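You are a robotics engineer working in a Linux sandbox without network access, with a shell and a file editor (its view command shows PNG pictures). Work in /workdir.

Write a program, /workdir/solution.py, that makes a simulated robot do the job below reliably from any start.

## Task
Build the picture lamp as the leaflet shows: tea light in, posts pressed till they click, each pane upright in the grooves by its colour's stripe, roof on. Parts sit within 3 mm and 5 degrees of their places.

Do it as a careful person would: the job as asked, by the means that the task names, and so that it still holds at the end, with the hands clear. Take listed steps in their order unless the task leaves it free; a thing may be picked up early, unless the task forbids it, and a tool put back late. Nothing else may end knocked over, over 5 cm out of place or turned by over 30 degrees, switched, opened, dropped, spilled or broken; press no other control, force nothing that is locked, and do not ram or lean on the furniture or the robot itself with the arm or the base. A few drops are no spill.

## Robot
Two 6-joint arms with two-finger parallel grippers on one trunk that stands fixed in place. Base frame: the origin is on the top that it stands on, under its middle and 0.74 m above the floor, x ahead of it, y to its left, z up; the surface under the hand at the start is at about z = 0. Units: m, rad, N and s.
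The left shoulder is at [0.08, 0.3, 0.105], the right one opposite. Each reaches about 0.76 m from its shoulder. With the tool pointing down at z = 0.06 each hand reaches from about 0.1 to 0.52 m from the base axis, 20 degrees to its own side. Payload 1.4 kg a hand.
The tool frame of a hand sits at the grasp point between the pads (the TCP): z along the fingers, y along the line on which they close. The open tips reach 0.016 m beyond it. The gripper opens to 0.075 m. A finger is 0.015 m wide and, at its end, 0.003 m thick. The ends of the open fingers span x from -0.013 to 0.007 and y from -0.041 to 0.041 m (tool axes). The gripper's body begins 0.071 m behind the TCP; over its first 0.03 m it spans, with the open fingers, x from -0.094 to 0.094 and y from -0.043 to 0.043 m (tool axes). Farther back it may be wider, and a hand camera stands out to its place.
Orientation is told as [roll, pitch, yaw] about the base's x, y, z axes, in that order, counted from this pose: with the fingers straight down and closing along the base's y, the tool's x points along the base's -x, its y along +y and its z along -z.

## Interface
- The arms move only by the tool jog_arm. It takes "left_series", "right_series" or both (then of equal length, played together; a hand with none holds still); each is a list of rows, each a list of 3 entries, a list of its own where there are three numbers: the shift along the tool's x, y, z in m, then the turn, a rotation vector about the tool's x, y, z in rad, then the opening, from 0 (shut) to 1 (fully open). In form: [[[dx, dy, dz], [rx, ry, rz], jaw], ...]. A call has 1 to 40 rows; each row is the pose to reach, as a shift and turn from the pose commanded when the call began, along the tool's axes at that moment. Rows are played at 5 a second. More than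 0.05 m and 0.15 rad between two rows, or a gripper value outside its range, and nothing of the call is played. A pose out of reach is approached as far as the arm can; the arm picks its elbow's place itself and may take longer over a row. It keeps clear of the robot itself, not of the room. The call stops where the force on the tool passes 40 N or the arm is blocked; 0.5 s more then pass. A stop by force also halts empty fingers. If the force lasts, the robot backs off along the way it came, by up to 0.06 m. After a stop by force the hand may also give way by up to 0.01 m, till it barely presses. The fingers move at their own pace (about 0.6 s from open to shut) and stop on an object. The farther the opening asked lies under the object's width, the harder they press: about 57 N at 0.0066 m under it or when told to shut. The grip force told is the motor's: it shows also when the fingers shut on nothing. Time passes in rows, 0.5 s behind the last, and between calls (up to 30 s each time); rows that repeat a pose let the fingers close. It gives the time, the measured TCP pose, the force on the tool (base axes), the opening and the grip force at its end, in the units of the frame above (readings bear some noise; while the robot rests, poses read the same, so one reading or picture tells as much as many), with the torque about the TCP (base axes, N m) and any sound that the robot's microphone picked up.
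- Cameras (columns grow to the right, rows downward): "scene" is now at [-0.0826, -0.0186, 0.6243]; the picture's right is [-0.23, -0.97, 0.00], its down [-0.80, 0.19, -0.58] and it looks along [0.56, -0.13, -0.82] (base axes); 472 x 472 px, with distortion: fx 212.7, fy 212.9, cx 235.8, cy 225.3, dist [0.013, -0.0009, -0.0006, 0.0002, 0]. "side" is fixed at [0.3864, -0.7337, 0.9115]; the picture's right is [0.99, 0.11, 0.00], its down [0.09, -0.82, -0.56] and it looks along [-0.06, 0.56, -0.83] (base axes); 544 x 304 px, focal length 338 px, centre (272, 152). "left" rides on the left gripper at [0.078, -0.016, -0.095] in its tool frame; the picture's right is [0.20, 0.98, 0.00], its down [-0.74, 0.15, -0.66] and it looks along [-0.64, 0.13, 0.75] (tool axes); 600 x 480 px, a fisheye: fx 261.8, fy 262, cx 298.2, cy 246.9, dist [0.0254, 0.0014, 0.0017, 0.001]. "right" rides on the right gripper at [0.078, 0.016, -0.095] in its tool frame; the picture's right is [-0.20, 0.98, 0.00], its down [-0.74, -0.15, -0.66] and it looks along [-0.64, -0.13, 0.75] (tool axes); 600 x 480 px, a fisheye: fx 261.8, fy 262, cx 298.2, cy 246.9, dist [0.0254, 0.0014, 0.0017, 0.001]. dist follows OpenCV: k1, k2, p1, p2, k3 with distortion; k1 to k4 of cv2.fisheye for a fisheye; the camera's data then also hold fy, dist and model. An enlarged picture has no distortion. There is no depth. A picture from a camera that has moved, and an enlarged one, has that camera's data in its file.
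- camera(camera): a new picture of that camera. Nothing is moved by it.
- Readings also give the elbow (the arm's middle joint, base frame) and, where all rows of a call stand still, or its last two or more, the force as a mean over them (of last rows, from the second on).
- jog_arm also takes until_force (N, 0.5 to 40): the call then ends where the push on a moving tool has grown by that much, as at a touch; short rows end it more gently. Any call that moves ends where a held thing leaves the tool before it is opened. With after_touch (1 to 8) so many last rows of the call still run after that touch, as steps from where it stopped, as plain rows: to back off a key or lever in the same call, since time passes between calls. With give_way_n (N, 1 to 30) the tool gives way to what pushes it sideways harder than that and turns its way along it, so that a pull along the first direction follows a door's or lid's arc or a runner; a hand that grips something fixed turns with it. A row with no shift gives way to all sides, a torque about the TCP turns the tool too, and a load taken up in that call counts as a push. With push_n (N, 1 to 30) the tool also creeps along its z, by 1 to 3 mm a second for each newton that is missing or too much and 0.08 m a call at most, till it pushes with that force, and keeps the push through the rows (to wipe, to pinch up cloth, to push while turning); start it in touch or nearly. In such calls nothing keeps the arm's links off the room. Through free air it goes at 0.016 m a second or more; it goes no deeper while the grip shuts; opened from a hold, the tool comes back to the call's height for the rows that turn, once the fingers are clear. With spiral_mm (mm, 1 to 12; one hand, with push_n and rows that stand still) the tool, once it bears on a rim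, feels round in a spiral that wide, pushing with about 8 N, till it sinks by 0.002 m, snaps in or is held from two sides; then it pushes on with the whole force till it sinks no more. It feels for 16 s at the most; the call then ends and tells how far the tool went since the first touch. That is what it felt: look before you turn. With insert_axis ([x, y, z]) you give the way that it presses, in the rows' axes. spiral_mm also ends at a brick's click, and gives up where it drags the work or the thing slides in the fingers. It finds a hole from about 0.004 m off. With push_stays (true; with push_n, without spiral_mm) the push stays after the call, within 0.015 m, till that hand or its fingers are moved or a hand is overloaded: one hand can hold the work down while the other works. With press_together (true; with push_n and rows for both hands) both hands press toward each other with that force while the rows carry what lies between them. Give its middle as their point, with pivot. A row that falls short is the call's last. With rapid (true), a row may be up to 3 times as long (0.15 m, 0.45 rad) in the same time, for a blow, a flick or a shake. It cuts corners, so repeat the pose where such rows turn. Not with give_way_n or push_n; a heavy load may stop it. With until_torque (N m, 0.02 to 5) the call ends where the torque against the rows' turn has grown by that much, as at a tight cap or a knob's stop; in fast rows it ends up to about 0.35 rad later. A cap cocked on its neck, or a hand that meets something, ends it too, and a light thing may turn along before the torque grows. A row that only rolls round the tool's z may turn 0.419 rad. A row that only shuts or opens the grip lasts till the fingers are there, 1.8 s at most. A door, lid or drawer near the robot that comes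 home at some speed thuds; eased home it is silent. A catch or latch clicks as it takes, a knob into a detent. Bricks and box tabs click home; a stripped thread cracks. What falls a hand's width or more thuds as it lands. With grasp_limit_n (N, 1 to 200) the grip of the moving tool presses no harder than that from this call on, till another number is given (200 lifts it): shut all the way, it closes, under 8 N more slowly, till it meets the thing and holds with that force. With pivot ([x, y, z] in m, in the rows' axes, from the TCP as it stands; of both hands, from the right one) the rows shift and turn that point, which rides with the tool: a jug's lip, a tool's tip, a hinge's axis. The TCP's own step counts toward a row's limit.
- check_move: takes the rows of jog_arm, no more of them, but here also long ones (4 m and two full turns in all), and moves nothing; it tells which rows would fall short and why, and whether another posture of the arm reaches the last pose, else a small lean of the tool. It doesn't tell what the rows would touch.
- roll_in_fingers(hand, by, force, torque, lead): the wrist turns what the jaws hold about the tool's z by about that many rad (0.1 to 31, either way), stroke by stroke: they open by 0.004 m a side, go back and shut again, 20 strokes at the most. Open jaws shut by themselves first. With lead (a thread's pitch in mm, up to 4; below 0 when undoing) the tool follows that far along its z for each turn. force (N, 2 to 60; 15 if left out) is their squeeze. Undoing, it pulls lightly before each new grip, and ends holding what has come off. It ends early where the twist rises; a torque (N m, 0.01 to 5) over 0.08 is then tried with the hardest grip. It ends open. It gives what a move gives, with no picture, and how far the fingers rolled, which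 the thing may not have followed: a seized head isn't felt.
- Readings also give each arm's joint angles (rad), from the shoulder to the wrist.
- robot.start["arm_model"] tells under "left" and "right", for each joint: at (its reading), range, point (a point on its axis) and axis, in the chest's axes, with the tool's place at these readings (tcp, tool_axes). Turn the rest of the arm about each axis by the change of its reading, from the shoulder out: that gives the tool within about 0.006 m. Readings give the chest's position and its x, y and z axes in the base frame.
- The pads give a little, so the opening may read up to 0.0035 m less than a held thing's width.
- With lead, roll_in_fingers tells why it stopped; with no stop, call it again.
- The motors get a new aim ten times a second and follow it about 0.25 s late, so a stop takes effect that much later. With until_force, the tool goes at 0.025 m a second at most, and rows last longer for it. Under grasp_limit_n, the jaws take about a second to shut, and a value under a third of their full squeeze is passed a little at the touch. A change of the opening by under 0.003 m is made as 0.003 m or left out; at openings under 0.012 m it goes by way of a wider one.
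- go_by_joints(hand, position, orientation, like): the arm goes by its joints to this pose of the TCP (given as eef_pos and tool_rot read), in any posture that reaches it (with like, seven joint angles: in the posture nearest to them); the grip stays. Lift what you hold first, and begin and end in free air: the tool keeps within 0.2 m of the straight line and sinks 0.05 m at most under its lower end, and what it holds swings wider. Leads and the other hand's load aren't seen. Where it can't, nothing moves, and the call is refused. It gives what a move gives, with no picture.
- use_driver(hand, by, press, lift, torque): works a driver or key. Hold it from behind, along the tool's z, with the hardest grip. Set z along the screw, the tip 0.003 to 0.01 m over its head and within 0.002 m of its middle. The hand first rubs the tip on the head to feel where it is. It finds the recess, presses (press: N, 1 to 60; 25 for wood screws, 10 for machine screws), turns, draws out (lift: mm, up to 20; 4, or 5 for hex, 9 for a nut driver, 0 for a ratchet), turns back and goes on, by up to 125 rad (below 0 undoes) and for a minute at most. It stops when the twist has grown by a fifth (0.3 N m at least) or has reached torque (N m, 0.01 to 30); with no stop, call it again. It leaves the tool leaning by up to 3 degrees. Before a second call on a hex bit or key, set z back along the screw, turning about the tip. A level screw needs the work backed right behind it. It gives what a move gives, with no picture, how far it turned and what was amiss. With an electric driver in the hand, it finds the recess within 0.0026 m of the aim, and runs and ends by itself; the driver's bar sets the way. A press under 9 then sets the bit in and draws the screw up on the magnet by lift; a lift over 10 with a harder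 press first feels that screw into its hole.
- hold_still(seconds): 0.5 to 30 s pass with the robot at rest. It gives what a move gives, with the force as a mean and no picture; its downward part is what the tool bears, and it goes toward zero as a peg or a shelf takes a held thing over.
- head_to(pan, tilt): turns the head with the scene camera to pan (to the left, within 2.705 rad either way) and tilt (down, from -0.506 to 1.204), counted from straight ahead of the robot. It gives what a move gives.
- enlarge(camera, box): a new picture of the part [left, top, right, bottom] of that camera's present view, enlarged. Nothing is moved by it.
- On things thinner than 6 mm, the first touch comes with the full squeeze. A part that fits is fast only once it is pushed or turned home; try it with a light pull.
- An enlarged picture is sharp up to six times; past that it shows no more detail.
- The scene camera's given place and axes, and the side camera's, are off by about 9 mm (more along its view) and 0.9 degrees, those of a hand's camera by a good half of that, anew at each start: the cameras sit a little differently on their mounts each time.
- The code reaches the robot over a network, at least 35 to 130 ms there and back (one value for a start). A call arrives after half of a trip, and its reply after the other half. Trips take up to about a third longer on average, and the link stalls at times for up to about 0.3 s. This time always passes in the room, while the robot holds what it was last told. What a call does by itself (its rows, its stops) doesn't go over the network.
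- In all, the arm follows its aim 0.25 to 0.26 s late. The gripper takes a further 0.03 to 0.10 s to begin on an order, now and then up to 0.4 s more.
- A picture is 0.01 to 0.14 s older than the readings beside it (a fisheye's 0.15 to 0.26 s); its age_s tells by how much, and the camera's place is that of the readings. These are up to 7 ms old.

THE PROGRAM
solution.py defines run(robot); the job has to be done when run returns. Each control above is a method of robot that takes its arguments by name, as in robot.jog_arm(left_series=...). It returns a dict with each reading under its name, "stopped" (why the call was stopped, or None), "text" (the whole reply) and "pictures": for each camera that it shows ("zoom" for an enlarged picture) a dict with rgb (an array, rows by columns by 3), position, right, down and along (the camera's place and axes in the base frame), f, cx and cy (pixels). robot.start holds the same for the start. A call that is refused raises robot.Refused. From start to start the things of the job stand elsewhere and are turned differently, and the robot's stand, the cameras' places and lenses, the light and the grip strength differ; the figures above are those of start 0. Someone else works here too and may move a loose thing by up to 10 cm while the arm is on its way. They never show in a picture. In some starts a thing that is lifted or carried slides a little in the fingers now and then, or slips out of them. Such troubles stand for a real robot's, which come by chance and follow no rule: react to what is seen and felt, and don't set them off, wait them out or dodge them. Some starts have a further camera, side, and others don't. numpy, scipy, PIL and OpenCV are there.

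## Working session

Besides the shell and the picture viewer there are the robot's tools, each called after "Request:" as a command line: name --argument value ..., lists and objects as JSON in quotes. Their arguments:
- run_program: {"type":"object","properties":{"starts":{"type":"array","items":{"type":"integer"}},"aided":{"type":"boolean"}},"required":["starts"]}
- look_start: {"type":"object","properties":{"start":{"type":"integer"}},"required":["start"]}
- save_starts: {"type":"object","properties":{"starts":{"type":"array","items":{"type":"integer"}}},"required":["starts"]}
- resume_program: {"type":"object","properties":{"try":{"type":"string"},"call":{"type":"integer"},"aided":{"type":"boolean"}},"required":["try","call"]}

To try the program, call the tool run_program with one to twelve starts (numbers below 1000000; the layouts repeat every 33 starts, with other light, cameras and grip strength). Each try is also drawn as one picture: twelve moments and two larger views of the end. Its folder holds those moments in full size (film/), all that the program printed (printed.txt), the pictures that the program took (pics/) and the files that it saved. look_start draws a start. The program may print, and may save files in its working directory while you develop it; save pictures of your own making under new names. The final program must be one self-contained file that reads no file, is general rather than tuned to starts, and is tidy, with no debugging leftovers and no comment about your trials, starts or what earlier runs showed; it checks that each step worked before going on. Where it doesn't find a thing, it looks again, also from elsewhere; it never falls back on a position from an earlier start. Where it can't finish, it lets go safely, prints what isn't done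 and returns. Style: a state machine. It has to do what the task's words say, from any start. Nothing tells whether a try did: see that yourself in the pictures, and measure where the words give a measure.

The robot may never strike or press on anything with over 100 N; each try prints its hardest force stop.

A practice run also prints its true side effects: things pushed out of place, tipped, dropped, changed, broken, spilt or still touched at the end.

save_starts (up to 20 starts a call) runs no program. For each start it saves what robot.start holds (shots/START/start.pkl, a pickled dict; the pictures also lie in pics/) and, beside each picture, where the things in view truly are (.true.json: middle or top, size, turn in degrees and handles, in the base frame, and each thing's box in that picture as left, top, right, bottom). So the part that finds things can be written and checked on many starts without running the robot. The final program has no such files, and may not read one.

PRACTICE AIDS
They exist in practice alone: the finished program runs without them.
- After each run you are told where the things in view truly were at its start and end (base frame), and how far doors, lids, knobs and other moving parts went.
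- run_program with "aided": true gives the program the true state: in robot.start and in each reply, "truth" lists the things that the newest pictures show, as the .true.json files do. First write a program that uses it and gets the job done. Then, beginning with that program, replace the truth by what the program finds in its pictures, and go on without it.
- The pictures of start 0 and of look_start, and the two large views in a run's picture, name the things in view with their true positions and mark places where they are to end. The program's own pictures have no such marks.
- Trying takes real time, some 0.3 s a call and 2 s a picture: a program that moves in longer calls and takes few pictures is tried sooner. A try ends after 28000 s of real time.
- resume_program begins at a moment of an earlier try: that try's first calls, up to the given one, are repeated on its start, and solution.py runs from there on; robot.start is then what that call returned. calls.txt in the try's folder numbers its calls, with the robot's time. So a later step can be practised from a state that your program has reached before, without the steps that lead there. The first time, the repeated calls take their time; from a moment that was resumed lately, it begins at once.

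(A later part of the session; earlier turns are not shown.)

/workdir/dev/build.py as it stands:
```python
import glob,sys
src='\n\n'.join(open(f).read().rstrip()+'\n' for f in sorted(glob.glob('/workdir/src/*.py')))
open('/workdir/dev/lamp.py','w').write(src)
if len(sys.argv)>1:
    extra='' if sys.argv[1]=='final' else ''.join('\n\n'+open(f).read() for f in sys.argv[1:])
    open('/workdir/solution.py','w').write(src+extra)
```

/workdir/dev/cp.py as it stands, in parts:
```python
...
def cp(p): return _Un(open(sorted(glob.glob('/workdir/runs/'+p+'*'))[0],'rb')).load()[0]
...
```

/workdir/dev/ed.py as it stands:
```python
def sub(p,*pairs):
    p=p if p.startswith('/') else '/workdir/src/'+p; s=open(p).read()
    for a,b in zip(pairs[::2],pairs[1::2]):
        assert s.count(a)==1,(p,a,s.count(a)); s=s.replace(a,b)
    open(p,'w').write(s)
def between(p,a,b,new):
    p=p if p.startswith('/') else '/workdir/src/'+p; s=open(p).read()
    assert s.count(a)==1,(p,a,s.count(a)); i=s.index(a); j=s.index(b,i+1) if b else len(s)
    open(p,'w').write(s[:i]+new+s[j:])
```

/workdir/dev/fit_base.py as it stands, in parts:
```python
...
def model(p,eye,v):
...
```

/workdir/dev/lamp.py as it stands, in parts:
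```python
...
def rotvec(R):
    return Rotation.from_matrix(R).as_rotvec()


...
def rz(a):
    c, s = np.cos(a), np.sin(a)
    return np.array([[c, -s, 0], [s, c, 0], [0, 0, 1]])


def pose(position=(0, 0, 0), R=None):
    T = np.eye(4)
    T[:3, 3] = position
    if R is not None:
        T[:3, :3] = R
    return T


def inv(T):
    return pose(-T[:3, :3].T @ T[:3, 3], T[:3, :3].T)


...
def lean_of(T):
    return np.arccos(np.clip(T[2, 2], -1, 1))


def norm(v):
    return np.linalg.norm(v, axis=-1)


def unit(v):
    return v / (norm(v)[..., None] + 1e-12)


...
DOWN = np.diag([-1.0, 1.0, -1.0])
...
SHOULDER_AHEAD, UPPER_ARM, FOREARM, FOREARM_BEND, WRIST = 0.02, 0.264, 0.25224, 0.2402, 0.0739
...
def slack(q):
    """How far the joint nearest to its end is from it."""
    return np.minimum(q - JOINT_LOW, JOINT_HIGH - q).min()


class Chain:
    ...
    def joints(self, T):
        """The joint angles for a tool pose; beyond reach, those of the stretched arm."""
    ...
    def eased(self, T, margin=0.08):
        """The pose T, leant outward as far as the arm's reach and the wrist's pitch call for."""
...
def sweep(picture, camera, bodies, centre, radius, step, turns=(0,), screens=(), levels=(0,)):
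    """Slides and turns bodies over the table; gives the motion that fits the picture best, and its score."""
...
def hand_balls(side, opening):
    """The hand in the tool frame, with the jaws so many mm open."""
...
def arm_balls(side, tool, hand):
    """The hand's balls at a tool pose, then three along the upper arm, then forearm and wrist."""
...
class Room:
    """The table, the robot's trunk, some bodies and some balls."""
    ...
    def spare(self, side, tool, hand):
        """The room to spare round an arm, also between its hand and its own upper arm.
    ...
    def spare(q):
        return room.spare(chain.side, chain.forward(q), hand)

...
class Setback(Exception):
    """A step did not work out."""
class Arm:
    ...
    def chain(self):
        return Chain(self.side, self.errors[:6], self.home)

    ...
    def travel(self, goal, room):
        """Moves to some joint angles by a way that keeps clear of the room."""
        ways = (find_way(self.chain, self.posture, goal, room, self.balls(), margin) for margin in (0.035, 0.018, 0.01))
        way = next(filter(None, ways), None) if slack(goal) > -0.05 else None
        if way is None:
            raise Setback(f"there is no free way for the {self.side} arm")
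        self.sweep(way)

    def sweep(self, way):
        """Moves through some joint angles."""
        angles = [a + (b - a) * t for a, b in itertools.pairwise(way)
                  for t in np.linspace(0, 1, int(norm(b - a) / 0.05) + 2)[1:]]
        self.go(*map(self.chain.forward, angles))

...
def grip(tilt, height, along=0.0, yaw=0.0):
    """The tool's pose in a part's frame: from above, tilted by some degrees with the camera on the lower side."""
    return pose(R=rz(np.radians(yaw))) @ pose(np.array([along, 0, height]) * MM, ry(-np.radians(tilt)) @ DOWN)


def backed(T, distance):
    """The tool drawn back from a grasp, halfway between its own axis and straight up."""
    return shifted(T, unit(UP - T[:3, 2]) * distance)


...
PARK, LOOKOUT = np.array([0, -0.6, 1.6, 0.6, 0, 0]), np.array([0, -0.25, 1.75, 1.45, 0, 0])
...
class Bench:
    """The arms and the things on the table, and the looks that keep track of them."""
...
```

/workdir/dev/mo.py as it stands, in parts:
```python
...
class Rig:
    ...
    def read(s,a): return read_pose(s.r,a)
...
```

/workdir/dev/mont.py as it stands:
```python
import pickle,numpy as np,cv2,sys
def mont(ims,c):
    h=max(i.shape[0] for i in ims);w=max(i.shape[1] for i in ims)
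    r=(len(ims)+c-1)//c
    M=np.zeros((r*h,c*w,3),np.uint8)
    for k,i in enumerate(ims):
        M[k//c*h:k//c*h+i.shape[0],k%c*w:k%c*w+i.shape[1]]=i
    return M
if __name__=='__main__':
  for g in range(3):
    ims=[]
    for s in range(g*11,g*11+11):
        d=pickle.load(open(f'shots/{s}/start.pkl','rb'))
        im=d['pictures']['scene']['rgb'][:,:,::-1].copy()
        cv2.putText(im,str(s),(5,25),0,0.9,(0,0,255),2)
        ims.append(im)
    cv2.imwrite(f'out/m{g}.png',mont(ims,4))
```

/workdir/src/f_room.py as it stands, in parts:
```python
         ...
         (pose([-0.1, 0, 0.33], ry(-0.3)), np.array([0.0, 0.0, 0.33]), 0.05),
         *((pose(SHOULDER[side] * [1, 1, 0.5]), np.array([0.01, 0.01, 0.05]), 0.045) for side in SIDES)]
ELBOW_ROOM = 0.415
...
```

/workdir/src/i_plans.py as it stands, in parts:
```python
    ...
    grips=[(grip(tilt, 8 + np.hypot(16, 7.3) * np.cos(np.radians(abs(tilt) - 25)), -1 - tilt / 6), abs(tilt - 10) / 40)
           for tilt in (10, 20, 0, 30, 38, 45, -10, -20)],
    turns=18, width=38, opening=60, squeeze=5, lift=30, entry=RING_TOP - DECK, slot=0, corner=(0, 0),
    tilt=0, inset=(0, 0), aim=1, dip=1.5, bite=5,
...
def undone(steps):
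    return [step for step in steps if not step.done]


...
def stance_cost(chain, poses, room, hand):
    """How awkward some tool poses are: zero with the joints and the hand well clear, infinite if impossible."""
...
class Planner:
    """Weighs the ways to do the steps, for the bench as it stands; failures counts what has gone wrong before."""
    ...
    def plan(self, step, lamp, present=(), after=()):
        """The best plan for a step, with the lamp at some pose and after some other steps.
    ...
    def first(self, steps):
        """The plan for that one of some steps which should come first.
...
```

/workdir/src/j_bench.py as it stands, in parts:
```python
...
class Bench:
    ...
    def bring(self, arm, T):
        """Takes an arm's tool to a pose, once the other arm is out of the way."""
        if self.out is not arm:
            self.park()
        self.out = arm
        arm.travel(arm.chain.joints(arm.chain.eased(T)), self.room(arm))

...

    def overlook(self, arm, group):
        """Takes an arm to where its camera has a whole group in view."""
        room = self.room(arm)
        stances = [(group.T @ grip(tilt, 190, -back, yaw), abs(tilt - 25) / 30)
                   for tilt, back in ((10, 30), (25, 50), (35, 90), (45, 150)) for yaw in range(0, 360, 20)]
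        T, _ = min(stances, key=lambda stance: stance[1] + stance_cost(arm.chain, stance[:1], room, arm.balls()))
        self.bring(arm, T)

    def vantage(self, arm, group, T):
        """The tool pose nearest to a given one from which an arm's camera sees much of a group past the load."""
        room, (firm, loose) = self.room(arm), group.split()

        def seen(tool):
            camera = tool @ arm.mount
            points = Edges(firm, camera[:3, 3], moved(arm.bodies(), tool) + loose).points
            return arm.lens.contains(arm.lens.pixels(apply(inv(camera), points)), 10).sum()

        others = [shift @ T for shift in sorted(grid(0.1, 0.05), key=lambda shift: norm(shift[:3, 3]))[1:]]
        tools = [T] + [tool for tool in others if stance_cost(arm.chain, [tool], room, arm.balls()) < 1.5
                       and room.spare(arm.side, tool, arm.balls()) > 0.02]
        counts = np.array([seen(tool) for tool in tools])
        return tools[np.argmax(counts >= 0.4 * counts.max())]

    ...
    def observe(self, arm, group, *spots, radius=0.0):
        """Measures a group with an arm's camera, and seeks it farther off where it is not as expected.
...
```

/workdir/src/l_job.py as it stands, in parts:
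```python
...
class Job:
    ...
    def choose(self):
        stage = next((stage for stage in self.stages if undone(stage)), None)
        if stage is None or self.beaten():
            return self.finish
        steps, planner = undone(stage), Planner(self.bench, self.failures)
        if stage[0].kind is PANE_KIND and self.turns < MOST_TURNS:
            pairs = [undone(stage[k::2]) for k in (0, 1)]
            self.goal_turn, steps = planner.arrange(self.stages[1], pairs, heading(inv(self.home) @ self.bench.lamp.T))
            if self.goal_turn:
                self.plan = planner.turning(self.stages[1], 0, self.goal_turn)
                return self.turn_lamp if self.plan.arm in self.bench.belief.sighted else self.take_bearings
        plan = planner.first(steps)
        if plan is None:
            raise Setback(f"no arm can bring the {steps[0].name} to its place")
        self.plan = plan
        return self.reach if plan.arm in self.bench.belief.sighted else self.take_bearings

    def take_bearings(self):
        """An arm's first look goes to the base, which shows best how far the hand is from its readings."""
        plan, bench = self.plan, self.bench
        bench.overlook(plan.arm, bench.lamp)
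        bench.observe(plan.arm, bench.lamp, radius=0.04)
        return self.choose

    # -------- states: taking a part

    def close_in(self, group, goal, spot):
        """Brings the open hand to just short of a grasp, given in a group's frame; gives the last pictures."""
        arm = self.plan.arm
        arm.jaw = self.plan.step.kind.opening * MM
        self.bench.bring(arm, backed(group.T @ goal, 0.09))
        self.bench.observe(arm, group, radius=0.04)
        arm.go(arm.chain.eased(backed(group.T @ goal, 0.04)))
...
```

```bash
cd /workdir && cat > /tmp/t5.py <<'EOF'
exec(open('/workdir/dev/cp.py').read())
job=cp('038_start233/cp/0013_choose'); b=job.bench; arm=b.arms[0]; print(arm.side)
room=b.room(arm); hand=hand_balls('left',60)
for pos in ([0.142,0.273,0],[0.134,0.280,0]):
 for tilt in (-40,-30,-20,-10):
  for yaw in (10,15,20,25,30):
    G=grip(tilt, 8 + np.hypot(16, 7.3) * np.cos(np.radians(abs(tilt) - 25)), -1 - tilt / 6, yaw)
    tool=pose(pos)@G
    balls=arm_balls('left',tool,hand)
    middle, elbow = balls[[len(hand), len(hand) + 2], :3]
    axis = unit(elbow - middle)
    points = balls[:len(hand), :3] - (elbow - axis * UPPER_ARM)
    along = np.clip(points @ axis, 0, UPPER_ARM)
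    apart = norm(points - np.outer(along, axis)) - hand[:, 3] - np.interp(along, [0.01, 0.05], [0.048, 0.038])
    beyond = np.abs((balls[None, :, :3] - room.middle[:, None]) @ room.axes) - room.half[:, None]
    d = norm(np.maximum(beyond, 0)) + np.minimum(beyond.max(2), 0) - room.radius[:, None]-balls[:,3]
    i,j=np.unravel_index(d.argmin(),d.shape)
    if yaw==20: print(pos,tilt,yaw,'q',arm.chain.joints(tool),'apart %.0f'%(apart.min()*1000),hand[apart.argmin()]*1000,'along %.0f'%(along[apart.argmin()]*1000),'box %.0f'%(d.min()*1000),room.middle[i],hand[j]*1000 if j<len(hand) else j-len(hand))
EOF
python3 /tmp/t5.py; grep -E "reach tea" runs/0*_start{2,35,101,200}/trace.txt; sed -n 1,40p runs/035_start200/trace.txt | grep -E "jog|==" | cut -c1-200 | tail -12
```

```text
left
[0.142, 0.273, 0] -40 20 q [ 0.1   0.26  2.33  1.23  0.16 -0.19] apart 14 [  88.  -18. -107.   21.] along 75 box 5 [0.13 0.28 0.01] [ 5.8  31.49 15.    1.49]
[0.142, 0.273, 0] -30 20 q [ 0.08  0.07  2.41  1.17  0.13 -0.24] apart 11 [  88.  -18. -107.   21.] along 60 box 5 [0.13 0.28 0.01] [ 5.8  31.49 15.    1.49]
[0.142, 0.273, 0] -20 20 q [ 0.04 -0.13  2.49  1.12  0.1  -0.29] apart 9 [  88.  -18. -107.   21.] along 47 box 5 [0.13 0.28 0.01] [ 5.8  31.49 15.    1.49]
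[0.142, 0.273, 0] -10 20 q [-0.01 -0.35  2.56  1.09  0.06 -0.36] apart 7 [  88.  -18. -107.   21.] along 36 box 5 [0.13 0.28 0.01] [ 5.8  31.49 15.    1.49]
[0.134, 0.28, 0] -40 20 q [ 0.14  0.24  2.36  1.22  0.13 -0.16] apart 6 [  88.  -18. -107.   21.] along 72 box -1 [0.06 0.3  0.05] [ 5.8  31.49 15.    1.49]
[0.134, 0.28, 0] -30 20 q [ 0.12  0.04  2.44  1.17  0.11 -0.2 ] apart 2 [  88.  -18. -107.   21.] along 59 box -1 [0.06 0.3  0.05] [ 5.8  31.49 15.    1.49]
[0.134, 0.28, 0] -20 20 q [ 0.09 -0.16  2.51  1.13  0.09 -0.25] apart 0 [  88.  -18. -107.   21.] along 48 box -1 [0.06 0.3  0.05] [ 5.8  31.49 15.    1.49]
[0.134, 0.28, 0] -10 20 q [ 0.03 -0.38  2.58  1.11  0.05 -0.31] apart -0 [  88.  -18. -107.   21.] along 40 box -0 [0.06 0.3  0.05] [ 5.8  31.49 15.    1.49]
runs/020_start2/trace.txt:   10 c004 == reach tea light left tilt 20 z 26 cost 1.58
runs/023_start2/trace.txt:   16 c006 == reach tea light left tilt 20 z 26 cost 1.67
runs/024_start2/trace.txt:   16 c006 == reach tea light left tilt 20 z 26 cost 1.41
runs/029_start101/trace.txt:   26 c015 == reach tea light left tilt 20 z 26 cost 2.01
runs/035_start200/trace.txt:   38 c022 == reach tea light left tilt 20 z 26 cost 1.72
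    0 c000 == prepare
   14 c006 == survey
   28 c020 == choose
   28 c020 == take_bearings
   38 c022 == choose
   38 c022 == reach tea light left tilt 20 z 26 cost 1.72
   47 c027 == grasp
   51 c028    jog left 7 {'until_force': 22} F [-0.1, 1.2, 1.4] open 0.0601 {}
   53 c029    jog left 1 {'grasp_limit_n': 5} F [1.8, 0.3, 2.5] open 0.0372 {}
   55 c031 == carry
   60 c035 == line_upgrep: runs/0*_start35/trace.txt: No such file or directory
```

```bash
cd /workdir && sed -n 60,111p src/h_world.py; cat > /tmp/e.py <<'EOF'
exec(open('/workdir/dev/ed.py').read())
sub('i_plans.py','for tilt in (10, 20, 0, 30, 38, 45, -10, -20)],\n    turns=18','for tilt in (10, 20, 0, 30, 38, 45, -10, -20, -30)],\n    turns=36')
between('j_bench.py','    def overlook(self','    def vantage','''    def overlook(self, arms, group):
        """Measures a group from where the camera of one of some arms has all of it in view."""
        rooms = {arm: self.room(arm) for arm in arms}
        stances = [(group.T @ grip(tilt, 190, -back, yaw), abs(tilt - 25) / 30)
                   for tilt, back in ((10, 30), (25, 50), (35, 90), (45, 150)) for yaw in range(0, 360, 20)]
        _, arm, T = min(((cost + stance_cost(arm.chain, [T], rooms[arm], arm.balls()), arm, T)
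                         for arm in arms for T, cost in stances), key=lambda option: option[0])
        if group is not self.lamp and arm not in self.belief.sighted:
            self.overlook([arm], self.lamp)
        self.bring(arm, T)
        self.observe(arm, group, radius=0.04)

''')
between('l_job.py','    def take_bearings','    # -------- states: taking a part','''    def take_bearings(self):
        """An arm's first look goes to the base, which shows best how far the hand is from its readings."""
        self.bench.overlook([self.plan.arm], self.bench.lamp)
        return self.choose

    def look_closer(self):
        """Measures both ends of a step that seems impossible, since it may hang on a few millimetres."""
        step = undone(sum(self.stages, []))[0]
        for group in (self.bench.lamp, step.source):
            self.bench.overlook(self.bench.arms, group)
        self.setbacks.append(Setback(f"no arm can bring the {step.name} to its place"))
        return self.choose

''')
between('l_job.py','        plan = planner.first(steps)','    def take_bearings','''        self.plan = planner.first(steps)
        if self.plan is None:
            return self.look_closer
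        return self.reach if self.plan.arm in self.bench.belief.sighted else self.take_bearings

''')
EOF
python3 /tmp/e.py && python3 dev/build.py dev/hook.py; cat > /tmp/t6.py <<'EOF'
exec(open('/workdir/dev/cp.py').read())
job=cp('038_start233/cp/0013_choose'); b=job.bench
rng=np.random.default_rng(0)
group=b.light
for pos in ([0.134,0.280,0],[0.142,0.273,0],[0.139,0.275,0],[0.137,0.277,0]):
  for k in range(3):
    b.light.T=pose(pos,rz(rng.random()*6))
    p=Planner(b,job.failures).first(job.stages[0])
    stances = [(group.T @ grip(tilt, 190, -back, yaw), abs(tilt - 25) / 30,tilt) for tilt, back in ((10, 30), (25, 50), (35, 90), (45, 150)) for yaw in range(0, 360, 20)]
    o=[min((round(cost+stance_cost(arm.chain,[T],b.room(arm),arm.balls()),2),t) for T,cost,t in stances) for arm in b.arms]
    print(pos, p and (round(p.cost,2),p.arm.side,np.degrees(lean_of(p.grip@pose(R=DOWN))).round()), o)
EOF
python3 /tmp/t6.py
```

```text
    def renew(self, groups):
        """Notes that some groups have been placed by one camera from afar, with an error that they share."""
        used = np.r_[tuple(self.index[group] for group in groups)]
        self.P[used], self.P[:, used] = 0, 0
        self.P[np.ix_(used, used)] = np.tile(np.diag([0.011, 0.011, 0.015]) ** 2, (len(groups),) * 2)
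        for group in groups:
            self.doubt(group, 0.005, 0.025)

    def unsettle(self, arm):
        """Notes that a load may have bent an arm."""
        part = slice(self.index[arm].start + 6, self.index[arm].stop)
        self.P[part, part] += np.diag(self.SLOP ** 2)

    def age(self, arm):
        """The farther an arm has moved since its last look, the less its local error still holds."""
        keep = np.exp(-norm(arm.posture - self.last[arm]) / 1.5 - 0.01)
        part = slice(self.index[arm].start + 6, self.index[arm].stop)
        self.P[part] *= keep
        self.P[:, part] *= keep
        self.P[part, part] += np.diag(self.SLOP ** 2) * (1 - keep ** 2)
        arm.errors[6:] *= keep
        self.last[arm] = arm.posture

    def update(self, arm, group, seen, centre, information):
        """Takes in that the arm's camera has seen the group at a pose, with that information about the centre."""
        relative, anchor = inv(arm.tool) @ seen, apply(inv(seen), centre)

        def miss(x):
            placed = twist(np.array([*x[12:14], 0, 0, 0, x[14]]), group.T[:3, 3]) @ group.T
            return gap(placed @ pose(anchor),
                       arm.true_pose(arm.reading, arm.errors + x[:12]) @ relative @ pose(anchor))

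        noise = np.linalg.inv(information + np.eye(6)) + np.diag([1e-4] * 3 + [1e-3] * 3) ** 2
        used = np.r_[self.index[arm], self.index[group]]
        x, H = np.zeros(len(self.P)), np.zeros((6, len(self.P)))
        for attempt in range(4):
            now = miss(x[used])
            H[:, used] = np.stack([miss(x[used] + step) - now for step in np.eye(15) * 1e-6], 1) / 1e-6
            if attempt == 0 and now @ np.linalg.solve(H @ self.P @ H.T + noise, now) > 30:
                self.doubt(group, norm(now[:2]), abs(now[5]))
                self.unsettle(arm)
            S, surprise = H @ self.P @ H.T + noise, H @ x - now
            gain = self.P @ H.T @ np.linalg.inv(S)
            x = gain @ surprise
        self.P = self.P - gain @ S @ gain.T
        self.sighted.add(arm)
        for thing, part in self.index.items():
            if isinstance(thing, Arm):
                thing.errors = thing.errors + x[part]
            elif thing.T is not None:
                thing.T = twist(np.array([*x[part][:2], 0, 0, 0, x[part][2]]), thing.T[:3, 3]) @ thing.T
        return surprise @ np.linalg.solve(S, surprise)
[0.134, 0.28, 0] None [(inf, 10), (np.float64(0.38), 35)]
[0.134, 0.28, 0] None [(inf, 10), (np.float64(0.41), 35)]
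[0.134, 0.28, 0] None [(inf, 10), (np.float64(0.4), 35)]
[0.142, 0.273, 0] (np.float64(1.42), 'left', np.float64(30.0)) [(inf, 10), (np.float64(0.33), 35)]
[0.142, 0.273, 0] (np.float64(1.15), 'left', np.float64(20.0)) [(inf, 10), (np.float64(0.33), 35)]
[0.142, 0.273, 0] (np.float64(1.37), 'left', np.float64(20.0)) [(inf, 10), (np.float64(0.35), 35)]
[0.139, 0.275, 0] (np.float64(1.51), 'left', np.float64(20.0)) [(inf, 10), (np.float64(0.35), 35)]
[0.139, 0.275, 0] (np.float64(1.73), 'left', np.float64(20.0)) [(inf, 10), (np.float64(0.37), 35)]
[0.139, 0.275, 0] (np.float64(1.66), 'left', np.float64(30.0)) [(inf, 10), (np.float64(0.35), 35)]
[0.137, 0.277, 0] (np.float64(2.53), 'left', np.float64(20.0)) [(inf, 10), (np.float64(0.35), 35)]
[0.137, 0.277, 0] (np.float64(2.35), 'left', np.float64(20.0)) [(inf, 10), (np.float64(0.35), 35)]
[0.137, 0.277, 0] (np.float64(2.43), 'left', np.float64(20.0)) [(inf, 10), (np.float64(0.35), 35)]
```

```bash
cd /workdir && for r in 020_start2 023_start2 024_start2 029_start101 035_start200; do grep "kf .* tea light" runs/$r/trace.txt | sed 's/.* at /at /' | tr '\n' ' '; echo; done; echo /workdir/runs/038_start233/cp/0013_choose.pkl > dev/resume.txt; sed -n 60,140p dev/hook.py
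```

```text
at [134.8 272.2] 175.0 at [153.9 267.5] 175.2 
at [164.5 267.1] 174.9 at [169.1 268.6] 175.0 at [168.7 269.1] 174.9 
at [138.  271.2] 174.9 
at [138.8 270.6] -33.3 at [139.6 271.5] -32.8 at [139.4 272.2] -32.8 
at [137.4 272.2] -62.9 at [138.1 273.3] -62.7 at [137.9 273.2] -62.7 
            for n,v in globals().items():
                if v is o: return n
            for c,v in PANES.items():
                if v is o: return 'PANES[%d]'%c
class _Un(_pickle.Unpickler):
    def persistent_load(s,n): return _S['robot'] if n=='robot' else eval(n)
    def find_class(s,m,n): return globals()[n] if n in ('Job','Bench','Arm','Group','Belief','Step','Plan','Shape','Lens','Picture','Setback','Chain') else super().find_class(m,n)
import sys as _sys, types as _types
def _wrap(name):
    f=getattr(Job,name)
    def g(s,*a,**k):
        try:
            _sys.modules.setdefault(Job.__module__,_types.ModuleType('m')).__dict__.update({n:v for n,v in globals().items() if isinstance(v,type)})
            os_=_os.makedirs('cp',exist_ok=True); f_=open('cp/%04d_%s.pkl'%(_S['call'],name),'wb'); _Pk(f_).dump((s,name,_S['call'])); f_.close()
        except Exception as e: trace('no checkpoint',repr(e))
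        p=s.plan
        trace('==',name,*([p.step.name,p.arm.side,'tilt %.0f'%np.degrees(lean_of(p.grip@pose(R=DOWN))),'z %.0f'%(p.grip[2,3]*1000),'cost %.2f'%p.cost] if name=='reach' else []))
        return f(s,*a,**k)
    setattr(Job,name,g)
for _n in 'prepare survey choose take_bearings reach grasp carry line_up enter withdraw lower press_home set_down release inspect turn_lamp finish recover give_up rethink put_back lay_down'.split():
    if hasattr(Job,_n): _wrap(_n)
_watch=Job.watch
def _w(s,*a,**k):
    r=_watch(s,*a,**k); arm=s.plan.arm; g=gap(np.eye(4),inv(s.plan.target.T@s.plan.seat)@arm.held[1]); R=(s.plan.target.T@s.plan.seat)[:3,:3].T
    trace('watch',r,'rot',np.degrees(g[3:]),'F',R@arm.force,'lag',R@gap(arm.reading,arm.command)[:3]*1000,'inhand',_six(gap(inv(s.plan.grip),arm.load[1])),'open %.1f'%(arm.opening*1000))
    return r
Job.watch=_w
_note=Job.note
def _n(s,e): trace('!! SETBACK',repr(e)); print('DEV c%d'%_S['call'],str(e)[:150]); _note(s,e if isinstance(e,Setback) else Setback(str(e)))
Job.note=_n
_fh=fit_held
def fit_held(pics,camera,tool,shape,seat,screens,touched):
    _S['quiet']=1; m,T=_fh(pics,camera,tool,shape,seat,screens,touched); _S['quiet']=0
    Fit(pics,camera,[(shape,tool@T)],[1e-7]*6,screens,(0.4,),tool[:3,:3],tool[:3,3])
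    g=gap(np.eye(4),T@inv(seat))
    if norm(g[:3:2])>.001 or abs(g[4])>.02: trace('SLIP',_six(np.append(g[:3]@seat[:3,:3],g[3:])),'%.2f'%m,'touched'*touched)
    return m,T
_find=find
def find(p,b,sc,*a):
    _S['quiet']=1; m,T=_find(p,b,sc,*a); _S['quiet']=0; trace('find pic',p.number,(b[0][0].high-b[0][0].low)*1000,'%.2f'%m,*(() if T is None else (T[:3,3]*1000,'%.0f'%np.degrees(heading(T))))); return m,T
_mp=Bench.measure_part
def _m(s,arm,pics,g,name,*a):
    T,sup=_mp(s,arm,pics,g,name,*a); trace('part',g.name,name,'%.2f'%sup,_six(gap(g.parts[name][1],T))); return T,sup
Bench.measure_part=_m
_run=run
def run(robot):
    t=_time.process_time(); _S['robot']=_Robot(robot)
    try:
        if robot.start.get('time_s',0)>0.5:
            job,name,_S['call']=_Un(open(open('/workdir/dev/resume.txt').read().strip(),'rb')).load()
            _S['robot'].start={**robot.start,'pictures':robot.camera(camera='scene')['pictures']}
            Job.__new__=lambda c,r: job; Job.__init__=lambda s,r: None; Job.prepare=lambda s: getattr(job,name)
        _run(_S['robot'])
    except Exception as e:
        import traceback; trace(traceback.format_exc()); print('DEV',repr(e))
    finally: trace('cpu',_time.process_time()-t)
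```

```bash
cd /workdir && sed -i "s/'prepare survey choose take_bearings reach/'prepare survey choose take_bearings look_closer reach/" dev/hook.py && cat > dev/x_self.py <<'EOF'
def run(robot):
    b=Bench(robot); arm=b.arms[0]; room=Room([])
    hand=hand_balls('left',60); arm.jaw=0.06
    def G(tilt,yaw): return grip(tilt, 8 + np.hypot(16, 7.3) * np.cos(np.radians(abs(tilt) - 25)), -1 - tilt / 6, yaw)
    arm.sweep([arm.posture,LOOKOUT]); arm.travel(arm.chain.joints(arm.chain.eased(backed(pose([0.16,0.27,0])@G(-20,20),0.07))),room)
    for tilt,yaw in ((-30,20),(-20,20),(-10,20),(-20,0),(-20,40),(0,20),(-30,0),(-30,40),(10,90),(20,90),(20,-120)):
        for k in range(-6,14):
            T=pose([0.142-0.002*k,0.273+0.001*k,0])@G(tilt,yaw)
            D=inv(arm.command)@T
            r=robot.check_move(left_series=[[D[:3,3].tolist(),rotvec(D[:3,:3]).tolist(),0.8]])
            if 'short' in r['text'] or 'meet' in r['text']:
                print(tilt,yaw,k,'spare %.1f slack %.2f'%(room.spare('left',T,hand)*1000,slack(arm.chain.joints(T))),r['text'][:130].replace('\n',' ')); break
        else: print(tilt,yaw,'all ok','spare %.1f'%(room.spare('left',T,hand)*1000),r['text'][:100])
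EOF
python3 dev/build.py dev/x_self.py
```

```text
(no output)
```

Request:
run_program --starts '[2]' --aided true

```text
start 2: the program ran to its end; ended at 13 s after 96 calls; force stops 0; side effects: none; picture: runs/039_start2/film.png
truly, at the start (base frame, m): picture lamp base middle [0.394, 0.323, 0.013], turned 164.0 degrees; electric tea light middle [0.142, 0.273, 0.018], turned 175.0 degrees; red picture pane middle [0.326, 0.082, 0.054], turned -96.0 degrees; blue picture pane middle [0.245, 0.091, 0.054], turned -96.0 degrees; green picture pane middle [0.371, 0.077, 0.054], turned -96.0 degrees; yellow picture pane middle [0.287, 0.086, 0.054], turned -96.0 degrees; picture lamp roof middle [0.461, 0.645, 0.028], turned -67.0 degrees; corner post middle [0.319, 0.682, 0.06], turned -131.0 degrees; corner post middle [0.289, 0.648, 0.06], turned -131.0 degrees; corner post middle [0.26, 0.614, 0.06], turned -131.0 degrees; corner post middle [0.23, 0.58, 0.06], turned -131.0 degrees; snake plant middle [0.598, -0.282, 0.25], turned -74.0 degrees; picture lamp leaflet middle [0.645, 0.313, 0.133], turned -94.0 degrees; pane holder middle [0.307, 0.084, 0.012], turned -96.0 degrees; post holder middle [0.275, 0.631, 0.015], turned -131.0 degrees
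truly, at the end (base frame, m): picture lamp base middle [0.394, 0.323, 0.013], turned 164.0 degrees; electric tea light middle [0.142, 0.273, 0.018], turned 175.0 degrees; red picture pane middle [0.326, 0.082, 0.054], turned -96.0 degrees; blue picture pane middle [0.245, 0.091, 0.054], turned -96.0 degrees; green picture pane middle [0.371, 0.077, 0.054], turned -96.0 degrees; yellow picture pane middle [0.287, 0.086, 0.054], turned -96.0 degrees; picture lamp roof middle [0.461, 0.645, 0.028], turned -67.0 degrees; corner post middle [0.319, 0.682, 0.06], turned -131.0 degrees; corner post middle [0.289, 0.648, 0.06], turned -131.0 degrees; corner post middle [0.26, 0.614, 0.06], turned -131.0 degrees; corner post middle [0.23, 0.58, 0.06], turned -131.0 degrees; snake plant middle [0.598, -0.282, 0.25], turned -74.0 degrees; pane holder middle [0.307, 0.084, 0.012], turned -96.0 degrees; post holder middle [0.275, 0.631, 0.015], turned -131.0 degrees
-30 20 12 spare -17.2 slack 0.36 left hand would fall short: row 1 (row 1: the arm would meet the robot's body; short by 0.005 m and 0.017 rad; no clear posture re
-20 20 10 spare -13.0 slack 0.39 left hand would fall short: row 1 (row 1: the arm would meet the robot's body; short by 0.007 m and 0.0 rad; no clear posture reac
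-10 20 4 spare -0.5 slack 0.42 left hand would fall short: row 1 (row 1: the arm would meet the robot's body; short by 0.004 m and 0.0 rad; no clear posture reac
-20 0 -1 spare -9.1 slack 0.41 left hand would fall short: row 1 (row 1: the arm would meet the robot's body; short by 0.005 m and 0.017 rad; no clear posture re
-20 40 1 spare -3.1 slack 0.42 left hand would fall short: row 1 (row 1: the arm would meet the robot's body; short by 0.007 m and 0.035 rad; no clear posture re
0 20 -3 spare 0.1 slack 0.38 left hand would fall short: row 1 (row 1: the arm would meet the robot's body; short by 0.005 m and 0.017 rad; no clear posture re
-30 0 4 spare -9.7 slack 0.35 left hand would fall short: row 1 (row 1: the arm would meet the robot's body; short by 0.005 m and 0.035 rad; no clear posture re
-30 40 8 spare -17.3 slack 0.38 left hand would fall short: row 1 (row 1: the arm would meet the robot's body; short by 0.003 m and 0.017 rad; no clear posture re
10 90 -6 spare -22.4 slack 0.26 left hand would fall short: row 1 (row 1: the arm would meet the robot's body; short by 0.042 m and 0.768 rad; no clear posture re
20 90 -6 spare -20.1 slack -0.05 left hand would fall short: row 1 (row 1: the arm would meet the robot's body; short by 0.043 m and 0.803 rad; no clear posture re
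20 -120 -6 spare -17.3 slack 0.09 left hand would fall short: row 1 (row 1: the arm would meet the robot's body; short by 0.046 m and 1.606 rad; no clear posture re
```

```bash
cd /workdir && cat > /tmp/e.py <<'EOF'
exec(open('/workdir/dev/ed.py').read())
sub('f_room.py','''        apart = norm(points - np.outer(along, axis)) - hand[:, 3] - np.interp(along, [0.01, 0.05], [0.048, 0.038])
''','''        girth = np.interp(along, [0.01, 0.04, 0.06], [0.048, 0.041, 0.034])
        apart = norm(points - np.outer(along, axis)) - hand[:, 3] - girth
''','np.array([0.01, 0.01, 0.05]), 0.045) for side','np.array([0.005, 0.005, 0.05]), 0.045) for side')
EOF
python3 dev/build.py dev/hook.py; cp solution.py /tmp/sol_tight.py; echo /workdir/runs/038_start233/cp/0013_choose.pkl > dev/resume.txt
```

```text
(no output)
```

Request:
resume_program --try "038_start233" --call 13

```text
start 233: the program ran to its end; ended at 645 s after 554 calls; force stops 0; side effects: none; picture: runs/040_start233/film.png
truly, at the start (base frame, m): picture lamp base middle [0.394, 0.323, 0.013], turned 164.0 degrees; electric tea light middle [0.142, 0.273, 0.018], turned 175.0 degrees; red picture pane middle [0.326, 0.082, 0.054], turned -96.0 degrees; blue picture pane middle [0.245, 0.091, 0.054], turned -96.0 degrees; green picture pane middle [0.371, 0.077, 0.054], turned -96.0 degrees; yellow picture pane middle [0.287, 0.086, 0.054], turned -96.0 degrees; picture lamp roof middle [0.461, 0.645, 0.028], turned -67.0 degrees; corner post middle [0.319, 0.682, 0.06], turned -131.0 degrees; corner post middle [0.289, 0.648, 0.06], turned -131.0 degrees; corner post middle [0.26, 0.614, 0.06], turned -131.0 degrees; corner post middle [0.23, 0.58, 0.06], turned -131.0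 degrees; snake plant middle [0.598, -0.282, 0.25], turned -74.0 degrees; picture lamp leaflet middle [0.645, 0.313, 0.133], turned -94.0 degrees; pane holder middle [0.307, 0.084, 0.012], turned -96.0 degrees; post holder middle [0.275, 0.631, 0.015], turned -131.0 degrees
truly, at the end (base frame, m): picture lamp base middle [0.389, 0.323, 0.013], turned 143.0 degrees; electric tea light middle [0.389, 0.322, 0.037], turned -126.0 degrees; red picture pane middle [0.417, 0.361, 0.068], turned -37.0 degrees; blue picture pane middle [0.351, 0.352, 0.068], turned 53.0 degrees; green picture pane middle [0.36, 0.284, 0.068], turned -37.0 degrees; yellow picture pane middle [0.427, 0.294, 0.068], turned 53.0 degrees; picture lamp roof middle [0.389, 0.323, 0.138], turned -128.0 degrees; corner post middle [0.321, 0.314, 0.064], turned 143.0 degrees; corner post middle [0.456, 0.332, 0.064], turned 143.0 degrees; corner post middle [0.398, 0.256, 0.064], turned 143.0 degrees; corner post middle [0.38, 0.39, 0.064], turned 143.0 degrees
The lamp is built.
```

```bash
cd /workdir && grep -E "==|kf|SETBACK" runs/040_start233/trace.txt | head -16 | cut -c1-170; python3 /tmp/e.py && python3 dev/build.py dev/hook.py
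cat src/c_parts.py src/e_survey.py
```

```text
    0 c013 == choose
    0 c013 == look_closer
   27 c015    kf left base chi 10.7 off [ 0.1  0.2 -0.7 -7.9  0.6 -3.6] slop [ -0.3   0.2   1.9 | -0.1  0.0  0.1] at [394.  322.6] -106.0
   38 c018    kf right base chi 0.9 off [ 0.2 -0.1  0.   0.2 -0.5 -1. ] slop [ -0.2  -0.1   1.1 | -0.2  0.1  0.0] at [394.2 322.7] -106.0
   42 c020    kf right tea light chi 3.0 off [ 0.2 -0.   0.   0.1 -0.4 -0.9] slop [ -0.2  -0.1   2.0 | -0.2  0.1  0.0] at [142.6 273.2] 14.6
   42 c020 == choose
   42 c020 == reach tea light left tilt 20 z 26 cost 1.59
   59 c023    kf left tea light chi 5.3 off [-0.3 -0.1 -1.1 -7.3 -0.1 -4.5] slop [  0.6   0.6   1.1 |  0.1  0.1 -0.0] at [139.  273.1] 14.8
   62 c026    kf left tea light chi 3.9 off [-0.3 -0.1 -1.4 -7.4 -0.2 -4.4] slop [  0.5   0.1  -0.5 |  0.1 -0.1 -0.0] at [139.2 273.3] 14.7
   62 c026 == grasp
   68 c030    kf left tea light chi 1.5 off [-0.3 -0.  -1.2 -7.5 -0.2 -4.5] slop [  0.4   0.1   0.0 |  0.1  0.0 -0.0] at [139.1 273.4] 14.7
   70 c031 == carry
   74 c034    kf left base chi 8.2 off [-0.3  0.  -1.2 -7.5  0.2 -4.6] slop [ -1.8   0.5   1.2 | -0.6  0.2 -0.2] at [394.4 323.8] -105.5
   74 c035 == line_up
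   78 c038    kf left base chi 4.8 off [-0.3  0.  -1.2 -7.6  0.3 -4.6] slop [ -2.1   1.4   1.5 | -0.5  0.3 -0.0] at [394.6 323.4] -105.5
   80 c042    kf left base chi 0.5 off [-0.3  0.1 -1.1 -7.6  0.3 -4.6] slop [ -2.1   1.2   1.4 | -0.5  0.3 -0.0] at [394.6 323.5] -105.5
# ---------------------------------------------------------------- the parts (measures in mm)

DECK, RING_TOP, SOCKET = 19.0, 25.0, 48.0
POST_LENGTH, PEG, POST_HALF = 110.0, 10.0, 8.0
PANE_HALF, PANE_THICK, PANE_HEIGHT = 43.5, 3.0, 98.0
LIGHT_RADIUS, LIGHT_HEIGHT = 19.0, 18.4
ROOF_HEIGHT, KNOB_RADIUS, SKIRT, SKIRT_HALF, ROOF_SEAT = 55.2, 10.6, 13.0, 57.0, 9.0
POST_SLOTS, PANE_SLOTS, SLOT_FLOOR = (-67.5, -22.5, 22.5, 67.5), (-63.0, -21.0, 21.0, 63.0), 5.0
# Sections of a finger along the tool's z: z, its span in x, its inner and outer face.
FINGER = np.array([(-48, -61.4, 7.5, 3.1, 23), (-11.3, -28.3, 7.4, 0.8, 7.6), (2.1, -16.2, 7.2, 0, 5.4),
                   (16, -3.7, 7.3, 0, 2.8)])


def base_shape(colours):
    """The base, with stripes of these colours on its sides +x, +y, -x and -y."""
    shape = Shape(3)
    shape.screen(circle(19.8, DECK, 12), circle(19.8, RING_TOP, 12), DARK)
    shape.solid(square(70, 3), square(70, DECK), DARK)
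    for R, colour in zip(QUARTERS, colours):
        shape.solid(oblong(56, 67.1, -33.1, 33.1, DECK) @ R.T, oblong(56, 67.1, -33.1, 33.1, DECK + 0.6) @ R.T,
                    colour, SMOOTH, SMOOTH)
        shape.pitch = 1.2 * MM
        shape.mark((square(5.4, DECK) + [SOCKET * MM, SOCKET * MM, 0]) @ R.T, DARK, CREASE)
        shape.pitch = 3 * MM
    shape.mark(circle(24.1, RING_TOP), BRASS, CREASE)
    shape.mark(circle(19.8, RING_TOP), BRASS, CREASE, inside=False)
    return shape.done([(70, 70, 0, DECK)])


def post_shape():
    shape = Shape(1.2)
    neck = POST_LENGTH - 6
    shape.solid(square(3, 0), square(5, 2), BROWN, SMOOTH, SMOOTH)
    shape.solid(square(5, 2), square(5, PEG), BROWN, rims=SMOOTH)
    shape.pitch = 2 * MM
    shape.solid(square(4, PEG), square(4, POST_LENGTH), BROWN, SMOOTH, SMOOTH)
    for R in QUARTERS:
        foot, shoulder = (oblong(2.1, POST_HALF, 2.1, POST_HALF, z) @ R.T for z in (PEG, neck))
        shape.solid(foot, shoulder, BROWN)
        shape.solid(shoulder, oblong(3.4, 6.9, 3.4, 6.9, POST_LENGTH) @ R.T, BROWN)
    return shape.done()


def pane_shape(colour):
    """A pane is mostly seen edge-on, where its short edges tell the most; so these get many points."""
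    shape = Shape(2.5)
    w, t = PANE_HALF, PANE_THICK / 2
    shape.solid(oblong(-w, w, -t, t, 0), oblong(-w, w, -t, t, PANE_HEIGHT), colour, SMOOTH, SMOOTH)
    shape.face_rows = [row for row in shape.face_rows if abs(row[0]) > 33 * MM or abs(row[2] - 47 * MM) > 39 * MM]
    shape.edge_rows += [[row[0], y * MM, *row[2:]] for row in shape.edge_rows if abs(row[4]) > 0.9
                        for y in np.linspace(-0.8, 0.8, 14)]
    for R in QUARTERS[::2]:
        window = np.array([[-32.6, -t, 8.8], [32.6, -t, 8.8], [32.6, -t, 85.2], [-32.6, -t, 85.2]]) * MM
        shape.mark(window @ R.T, colour, inside=False)
    return shape.done()


def light_shape():
    shape = Shape(1.5)
    shape.solid(circle(LIGHT_RADIUS - 1.5, 0), circle(LIGHT_RADIUS, 1.5), LIGHT, SMOOTH, SMOOTH)
    shape.solid(circle(LIGHT_RADIUS, 1.5), circle(LIGHT_RADIUS, LIGHT_HEIGHT), LIGHT, SMOOTH)
    for (r0, z0), (r1, z1) in itertools.pairwise([(2.6, LIGHT_HEIGHT), (4.4, 24.2), (0.9, 36)]):
        shape.solid(circle(r0, z0, 12), circle(r1, z1, 12), FLAME, SMOOTH, SMOOTH)
    return shape.done([(15, 15, 0, LIGHT_HEIGHT), (4, 4, 0, 36)])


def roof_shape():
    shape = Shape(3)
    shape.solid(square(62, 0), square(66, SKIRT), BROWN, SMOOTH, SMOOTH)
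    shape.solid(square(66, SKIRT), square(66, 16), BROWN, SMOOTH, SMOOTH)
    shape.solid(square(66, 16), square(10, 36.3), BROWN, rims=SMOOTH)
    shape.pitch = 1.5 * MM
    shape.solid(circle(KNOB_RADIUS, 39.6, 24), circle(KNOB_RADIUS, ROOF_HEIGHT, 24), BRASS, SMOOTH, SMOOTH)
    return shape.done([(66, 66, 0, 18), (48, 48, 0, 24), (30, 30, 0, 30), (9, 9, 0, ROOF_HEIGHT)])


def block_shape(half_x, half_y, height, slots=()):
    shape = Shape(3.5)
    shape.solid(*(oblong(-half_x, half_x, -half_y, half_y, z) for z in (0, height)), WOOD)
    shape.pitch = 6 * MM
    for slot in slots:
        shape.mark(oblong(*slot, height), WOOD, inside=False)
    return shape.done()


def leaflet_shape():
    """The leaning card, known by the brown square printed on it; the wall stands behind it."""
    shape = Shape(3)
    shape.solid(oblong(-51, 51, -25, -24, 15.7), oblong(-51, 51, 24.4, 25.4, 105), BROWN, SMOOTH, SMOOTH)
    shape.done()
    shape.blocks = [(pose([-0.126, 0.044, 0.131], rx(-0.506)), np.array([0.22, 0.012, 0.16])),
                    (pose([-0.126, 0.42, 0.5]), np.array([0.6, 0.2, 1.0]))]
    return shape


def finger_shape(sign):
    """One finger in the tool frame, with the jaws shut; sign tells on which side of y it lies."""
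    shape = Shape(2)
    loops = [oblong(x0, x1, *sorted((sign * inner, sign * outer)), z) for z, x0, x1, inner, outer in FINGER]
    for lower, upper in itertools.pairwise(loops):
        shape.solid(lower, upper, DARK, SMOOTH, SMOOTH)
    shape.edge_rows = [row for row in shape.edge_rows if abs(row[5]) > 0.3 or row[2] > 15.9 * MM]
    return shape.done()


def palm_shape():
    shape = Shape(20)
    shape.solid(oblong(-94, 8, -48, 48, -85), oblong(-94, 8, -48, 48, -58), DARK)
    return shape.done()


POST, TEA_LIGHT, ROOF, LEAFLET, PALM = post_shape(), light_shape(), roof_shape(), leaflet_shape(), palm_shape()
PANES = {colour: pane_shape(colour) for colour in (*PANE_COLOURS, PAINT)}
POST_HOLDER = block_shape(94.8, 29.8, 29.8, [(x - 8.65, x + 8.65, -8.65, 8.65) for x in POST_SLOTS])
PANE_HOLDER = block_shape(54.9, 79.9, 23.9, [(-44.3, 44.3, y - 2, y + 2) for y in PANE_SLOTS])
FINGERS = {sign: finger_shape(sign) for sign in (-1, 1)}
# ---------------------------------------------------------------- finding things on the table

HEAD_TILT, SURE = 0.95, 0.55


def stitched(tiles):
    """One picture made of enlarged ones that were taken from the same place."""
    f = tiles[len(tiles) // 2]["f"]
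    spans = np.array([(np.array([[0, 0], tile["rgb"].shape[1::-1]]) - [tile["cx"], tile["cy"]]) * f / tile["f"]
                      for tile in tiles])
    low = spans[:, 0].min(0)
    size = tuple((spans[:, 1].max(0) - low).astype(int).tolist())
    rgb = np.zeros((*size[::-1], 3), np.uint8)
    for tile, span in zip(tiles, spans):
        scale = f / tile["f"]
        warp = np.column_stack([np.eye(2) * scale, span[0] - low + (scale - 1) / 2])
        cv2.warpAffine(tile["rgb"], warp, size, rgb, borderMode=cv2.BORDER_TRANSPARENT)
    return {**tiles[0], "rgb": rgb, "f": f, "fy": f, "cx": -low[0], "cy": -low[1]}


def overview(robot, camera):
    """A sharp picture of the table from a camera that is not on a hand."""
    size = np.tile(robot.start["pictures"][camera]["rgb"].shape[1::-1], 2) - 1
    tops = (0.128, 0.457) if camera == "scene" else (0, 0.329, 0.658)
    boxes = [np.array([left, top, left + 0.342, top + 0.342]) * size for top in tops for left in (0, 0.329, 0.658)]
    data = stitched([robot.enlarge(camera=camera, box=box.round().astype(int).tolist())["pictures"]["zoom"]
                     for box in boxes])
    return Picture(data, table_colour(data["rgb"]))


def likely_places(picture, bodies):
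    """The places where all the colours of some bodies gather, ringed by the table's grey; the likeliest first."""
    step = 0.004
    table = np.stack(np.meshgrid(np.arange(-0.1, 0.85, step), np.arange(-0.9, 0.9, step), 0), -1)[:, :, 0]
    points = np.vstack([apply(T, shape.faces[:, :3]) for shape, T in bodies])
    materials = np.concatenate([shape.faces[:, 6] for shape, _ in bodies]).astype(int)
    materials[np.isin(materials, list(PANE_COLOURS))] = PAINT

    def density(material, height, radius):
        like, inside = picture.likeness(apply(inv(picture.T), table + UP * height), material)
        return cv2.GaussianBlur(np.where(inside, like, 0.7 * (material == LIGHT)), (0, 0), radius / step)

    merit = np.clip(2 * density(LIGHT, 0, 0.1) - density(LIGHT, 0, 0.07), 0, 1) ** 2
    for material in set(materials) - {LIGHT}:
        height, radius = points[materials == material, 2].mean(), norm(points[materials == material].std(0))
        merit *= np.maximum(density(material, height, 0.7 * radius) - density(material, height, 1.8 * radius), 0.001)
    for _ in range(10):
        place = table[np.unravel_index(merit.argmax(), merit.shape)]
        merit[norm(table - place) < 0.05] = -1
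        yield place


def resemblance(picture, bodies, screens):
    """From 0 to 1, how well a picture shows the colours of some bodies."""
    return Pattern(bodies, picture.T[:3, 3], screens).scores(picture, picture.T, np.eye(4)[None])[0]


def find(picture, bodies, screens, last=None):
    """Seeks some bodies, given in a frame that stands on the table, first near that frame's last pose.

    Gives how well they fit, and the frame's pose.
    """
    camera, best = picture.T, (0.0, None)
    for place in itertools.chain([] if last is None else [last[:3, 3]], likely_places(picture, bodies)):
        T = pose(place)
        for radius, step, turns in ((0.04, 0.005, range(0, 360, 12)), (0.008, 0.002, range(-6, 7, 3))):
            T = sweep(picture, camera, moved(bodies, T), T[:3, 3], radius, step, np.radians(turns), screens)[0] @ T
        fit = Fit([picture], camera, moved(bodies, T), [0.008] * 3 + [0.012, 0.012, 0.05], screens, (6, 4, 2.5, 2))
        T = fit.motion @ T
        merit = resemblance(picture, moved(bodies, T), screens) * fit.support * min(fit.count / 50, 1)
        if merit > best[0]:
            best = merit, T
        if best[0] > SURE:
            break
    return best
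```

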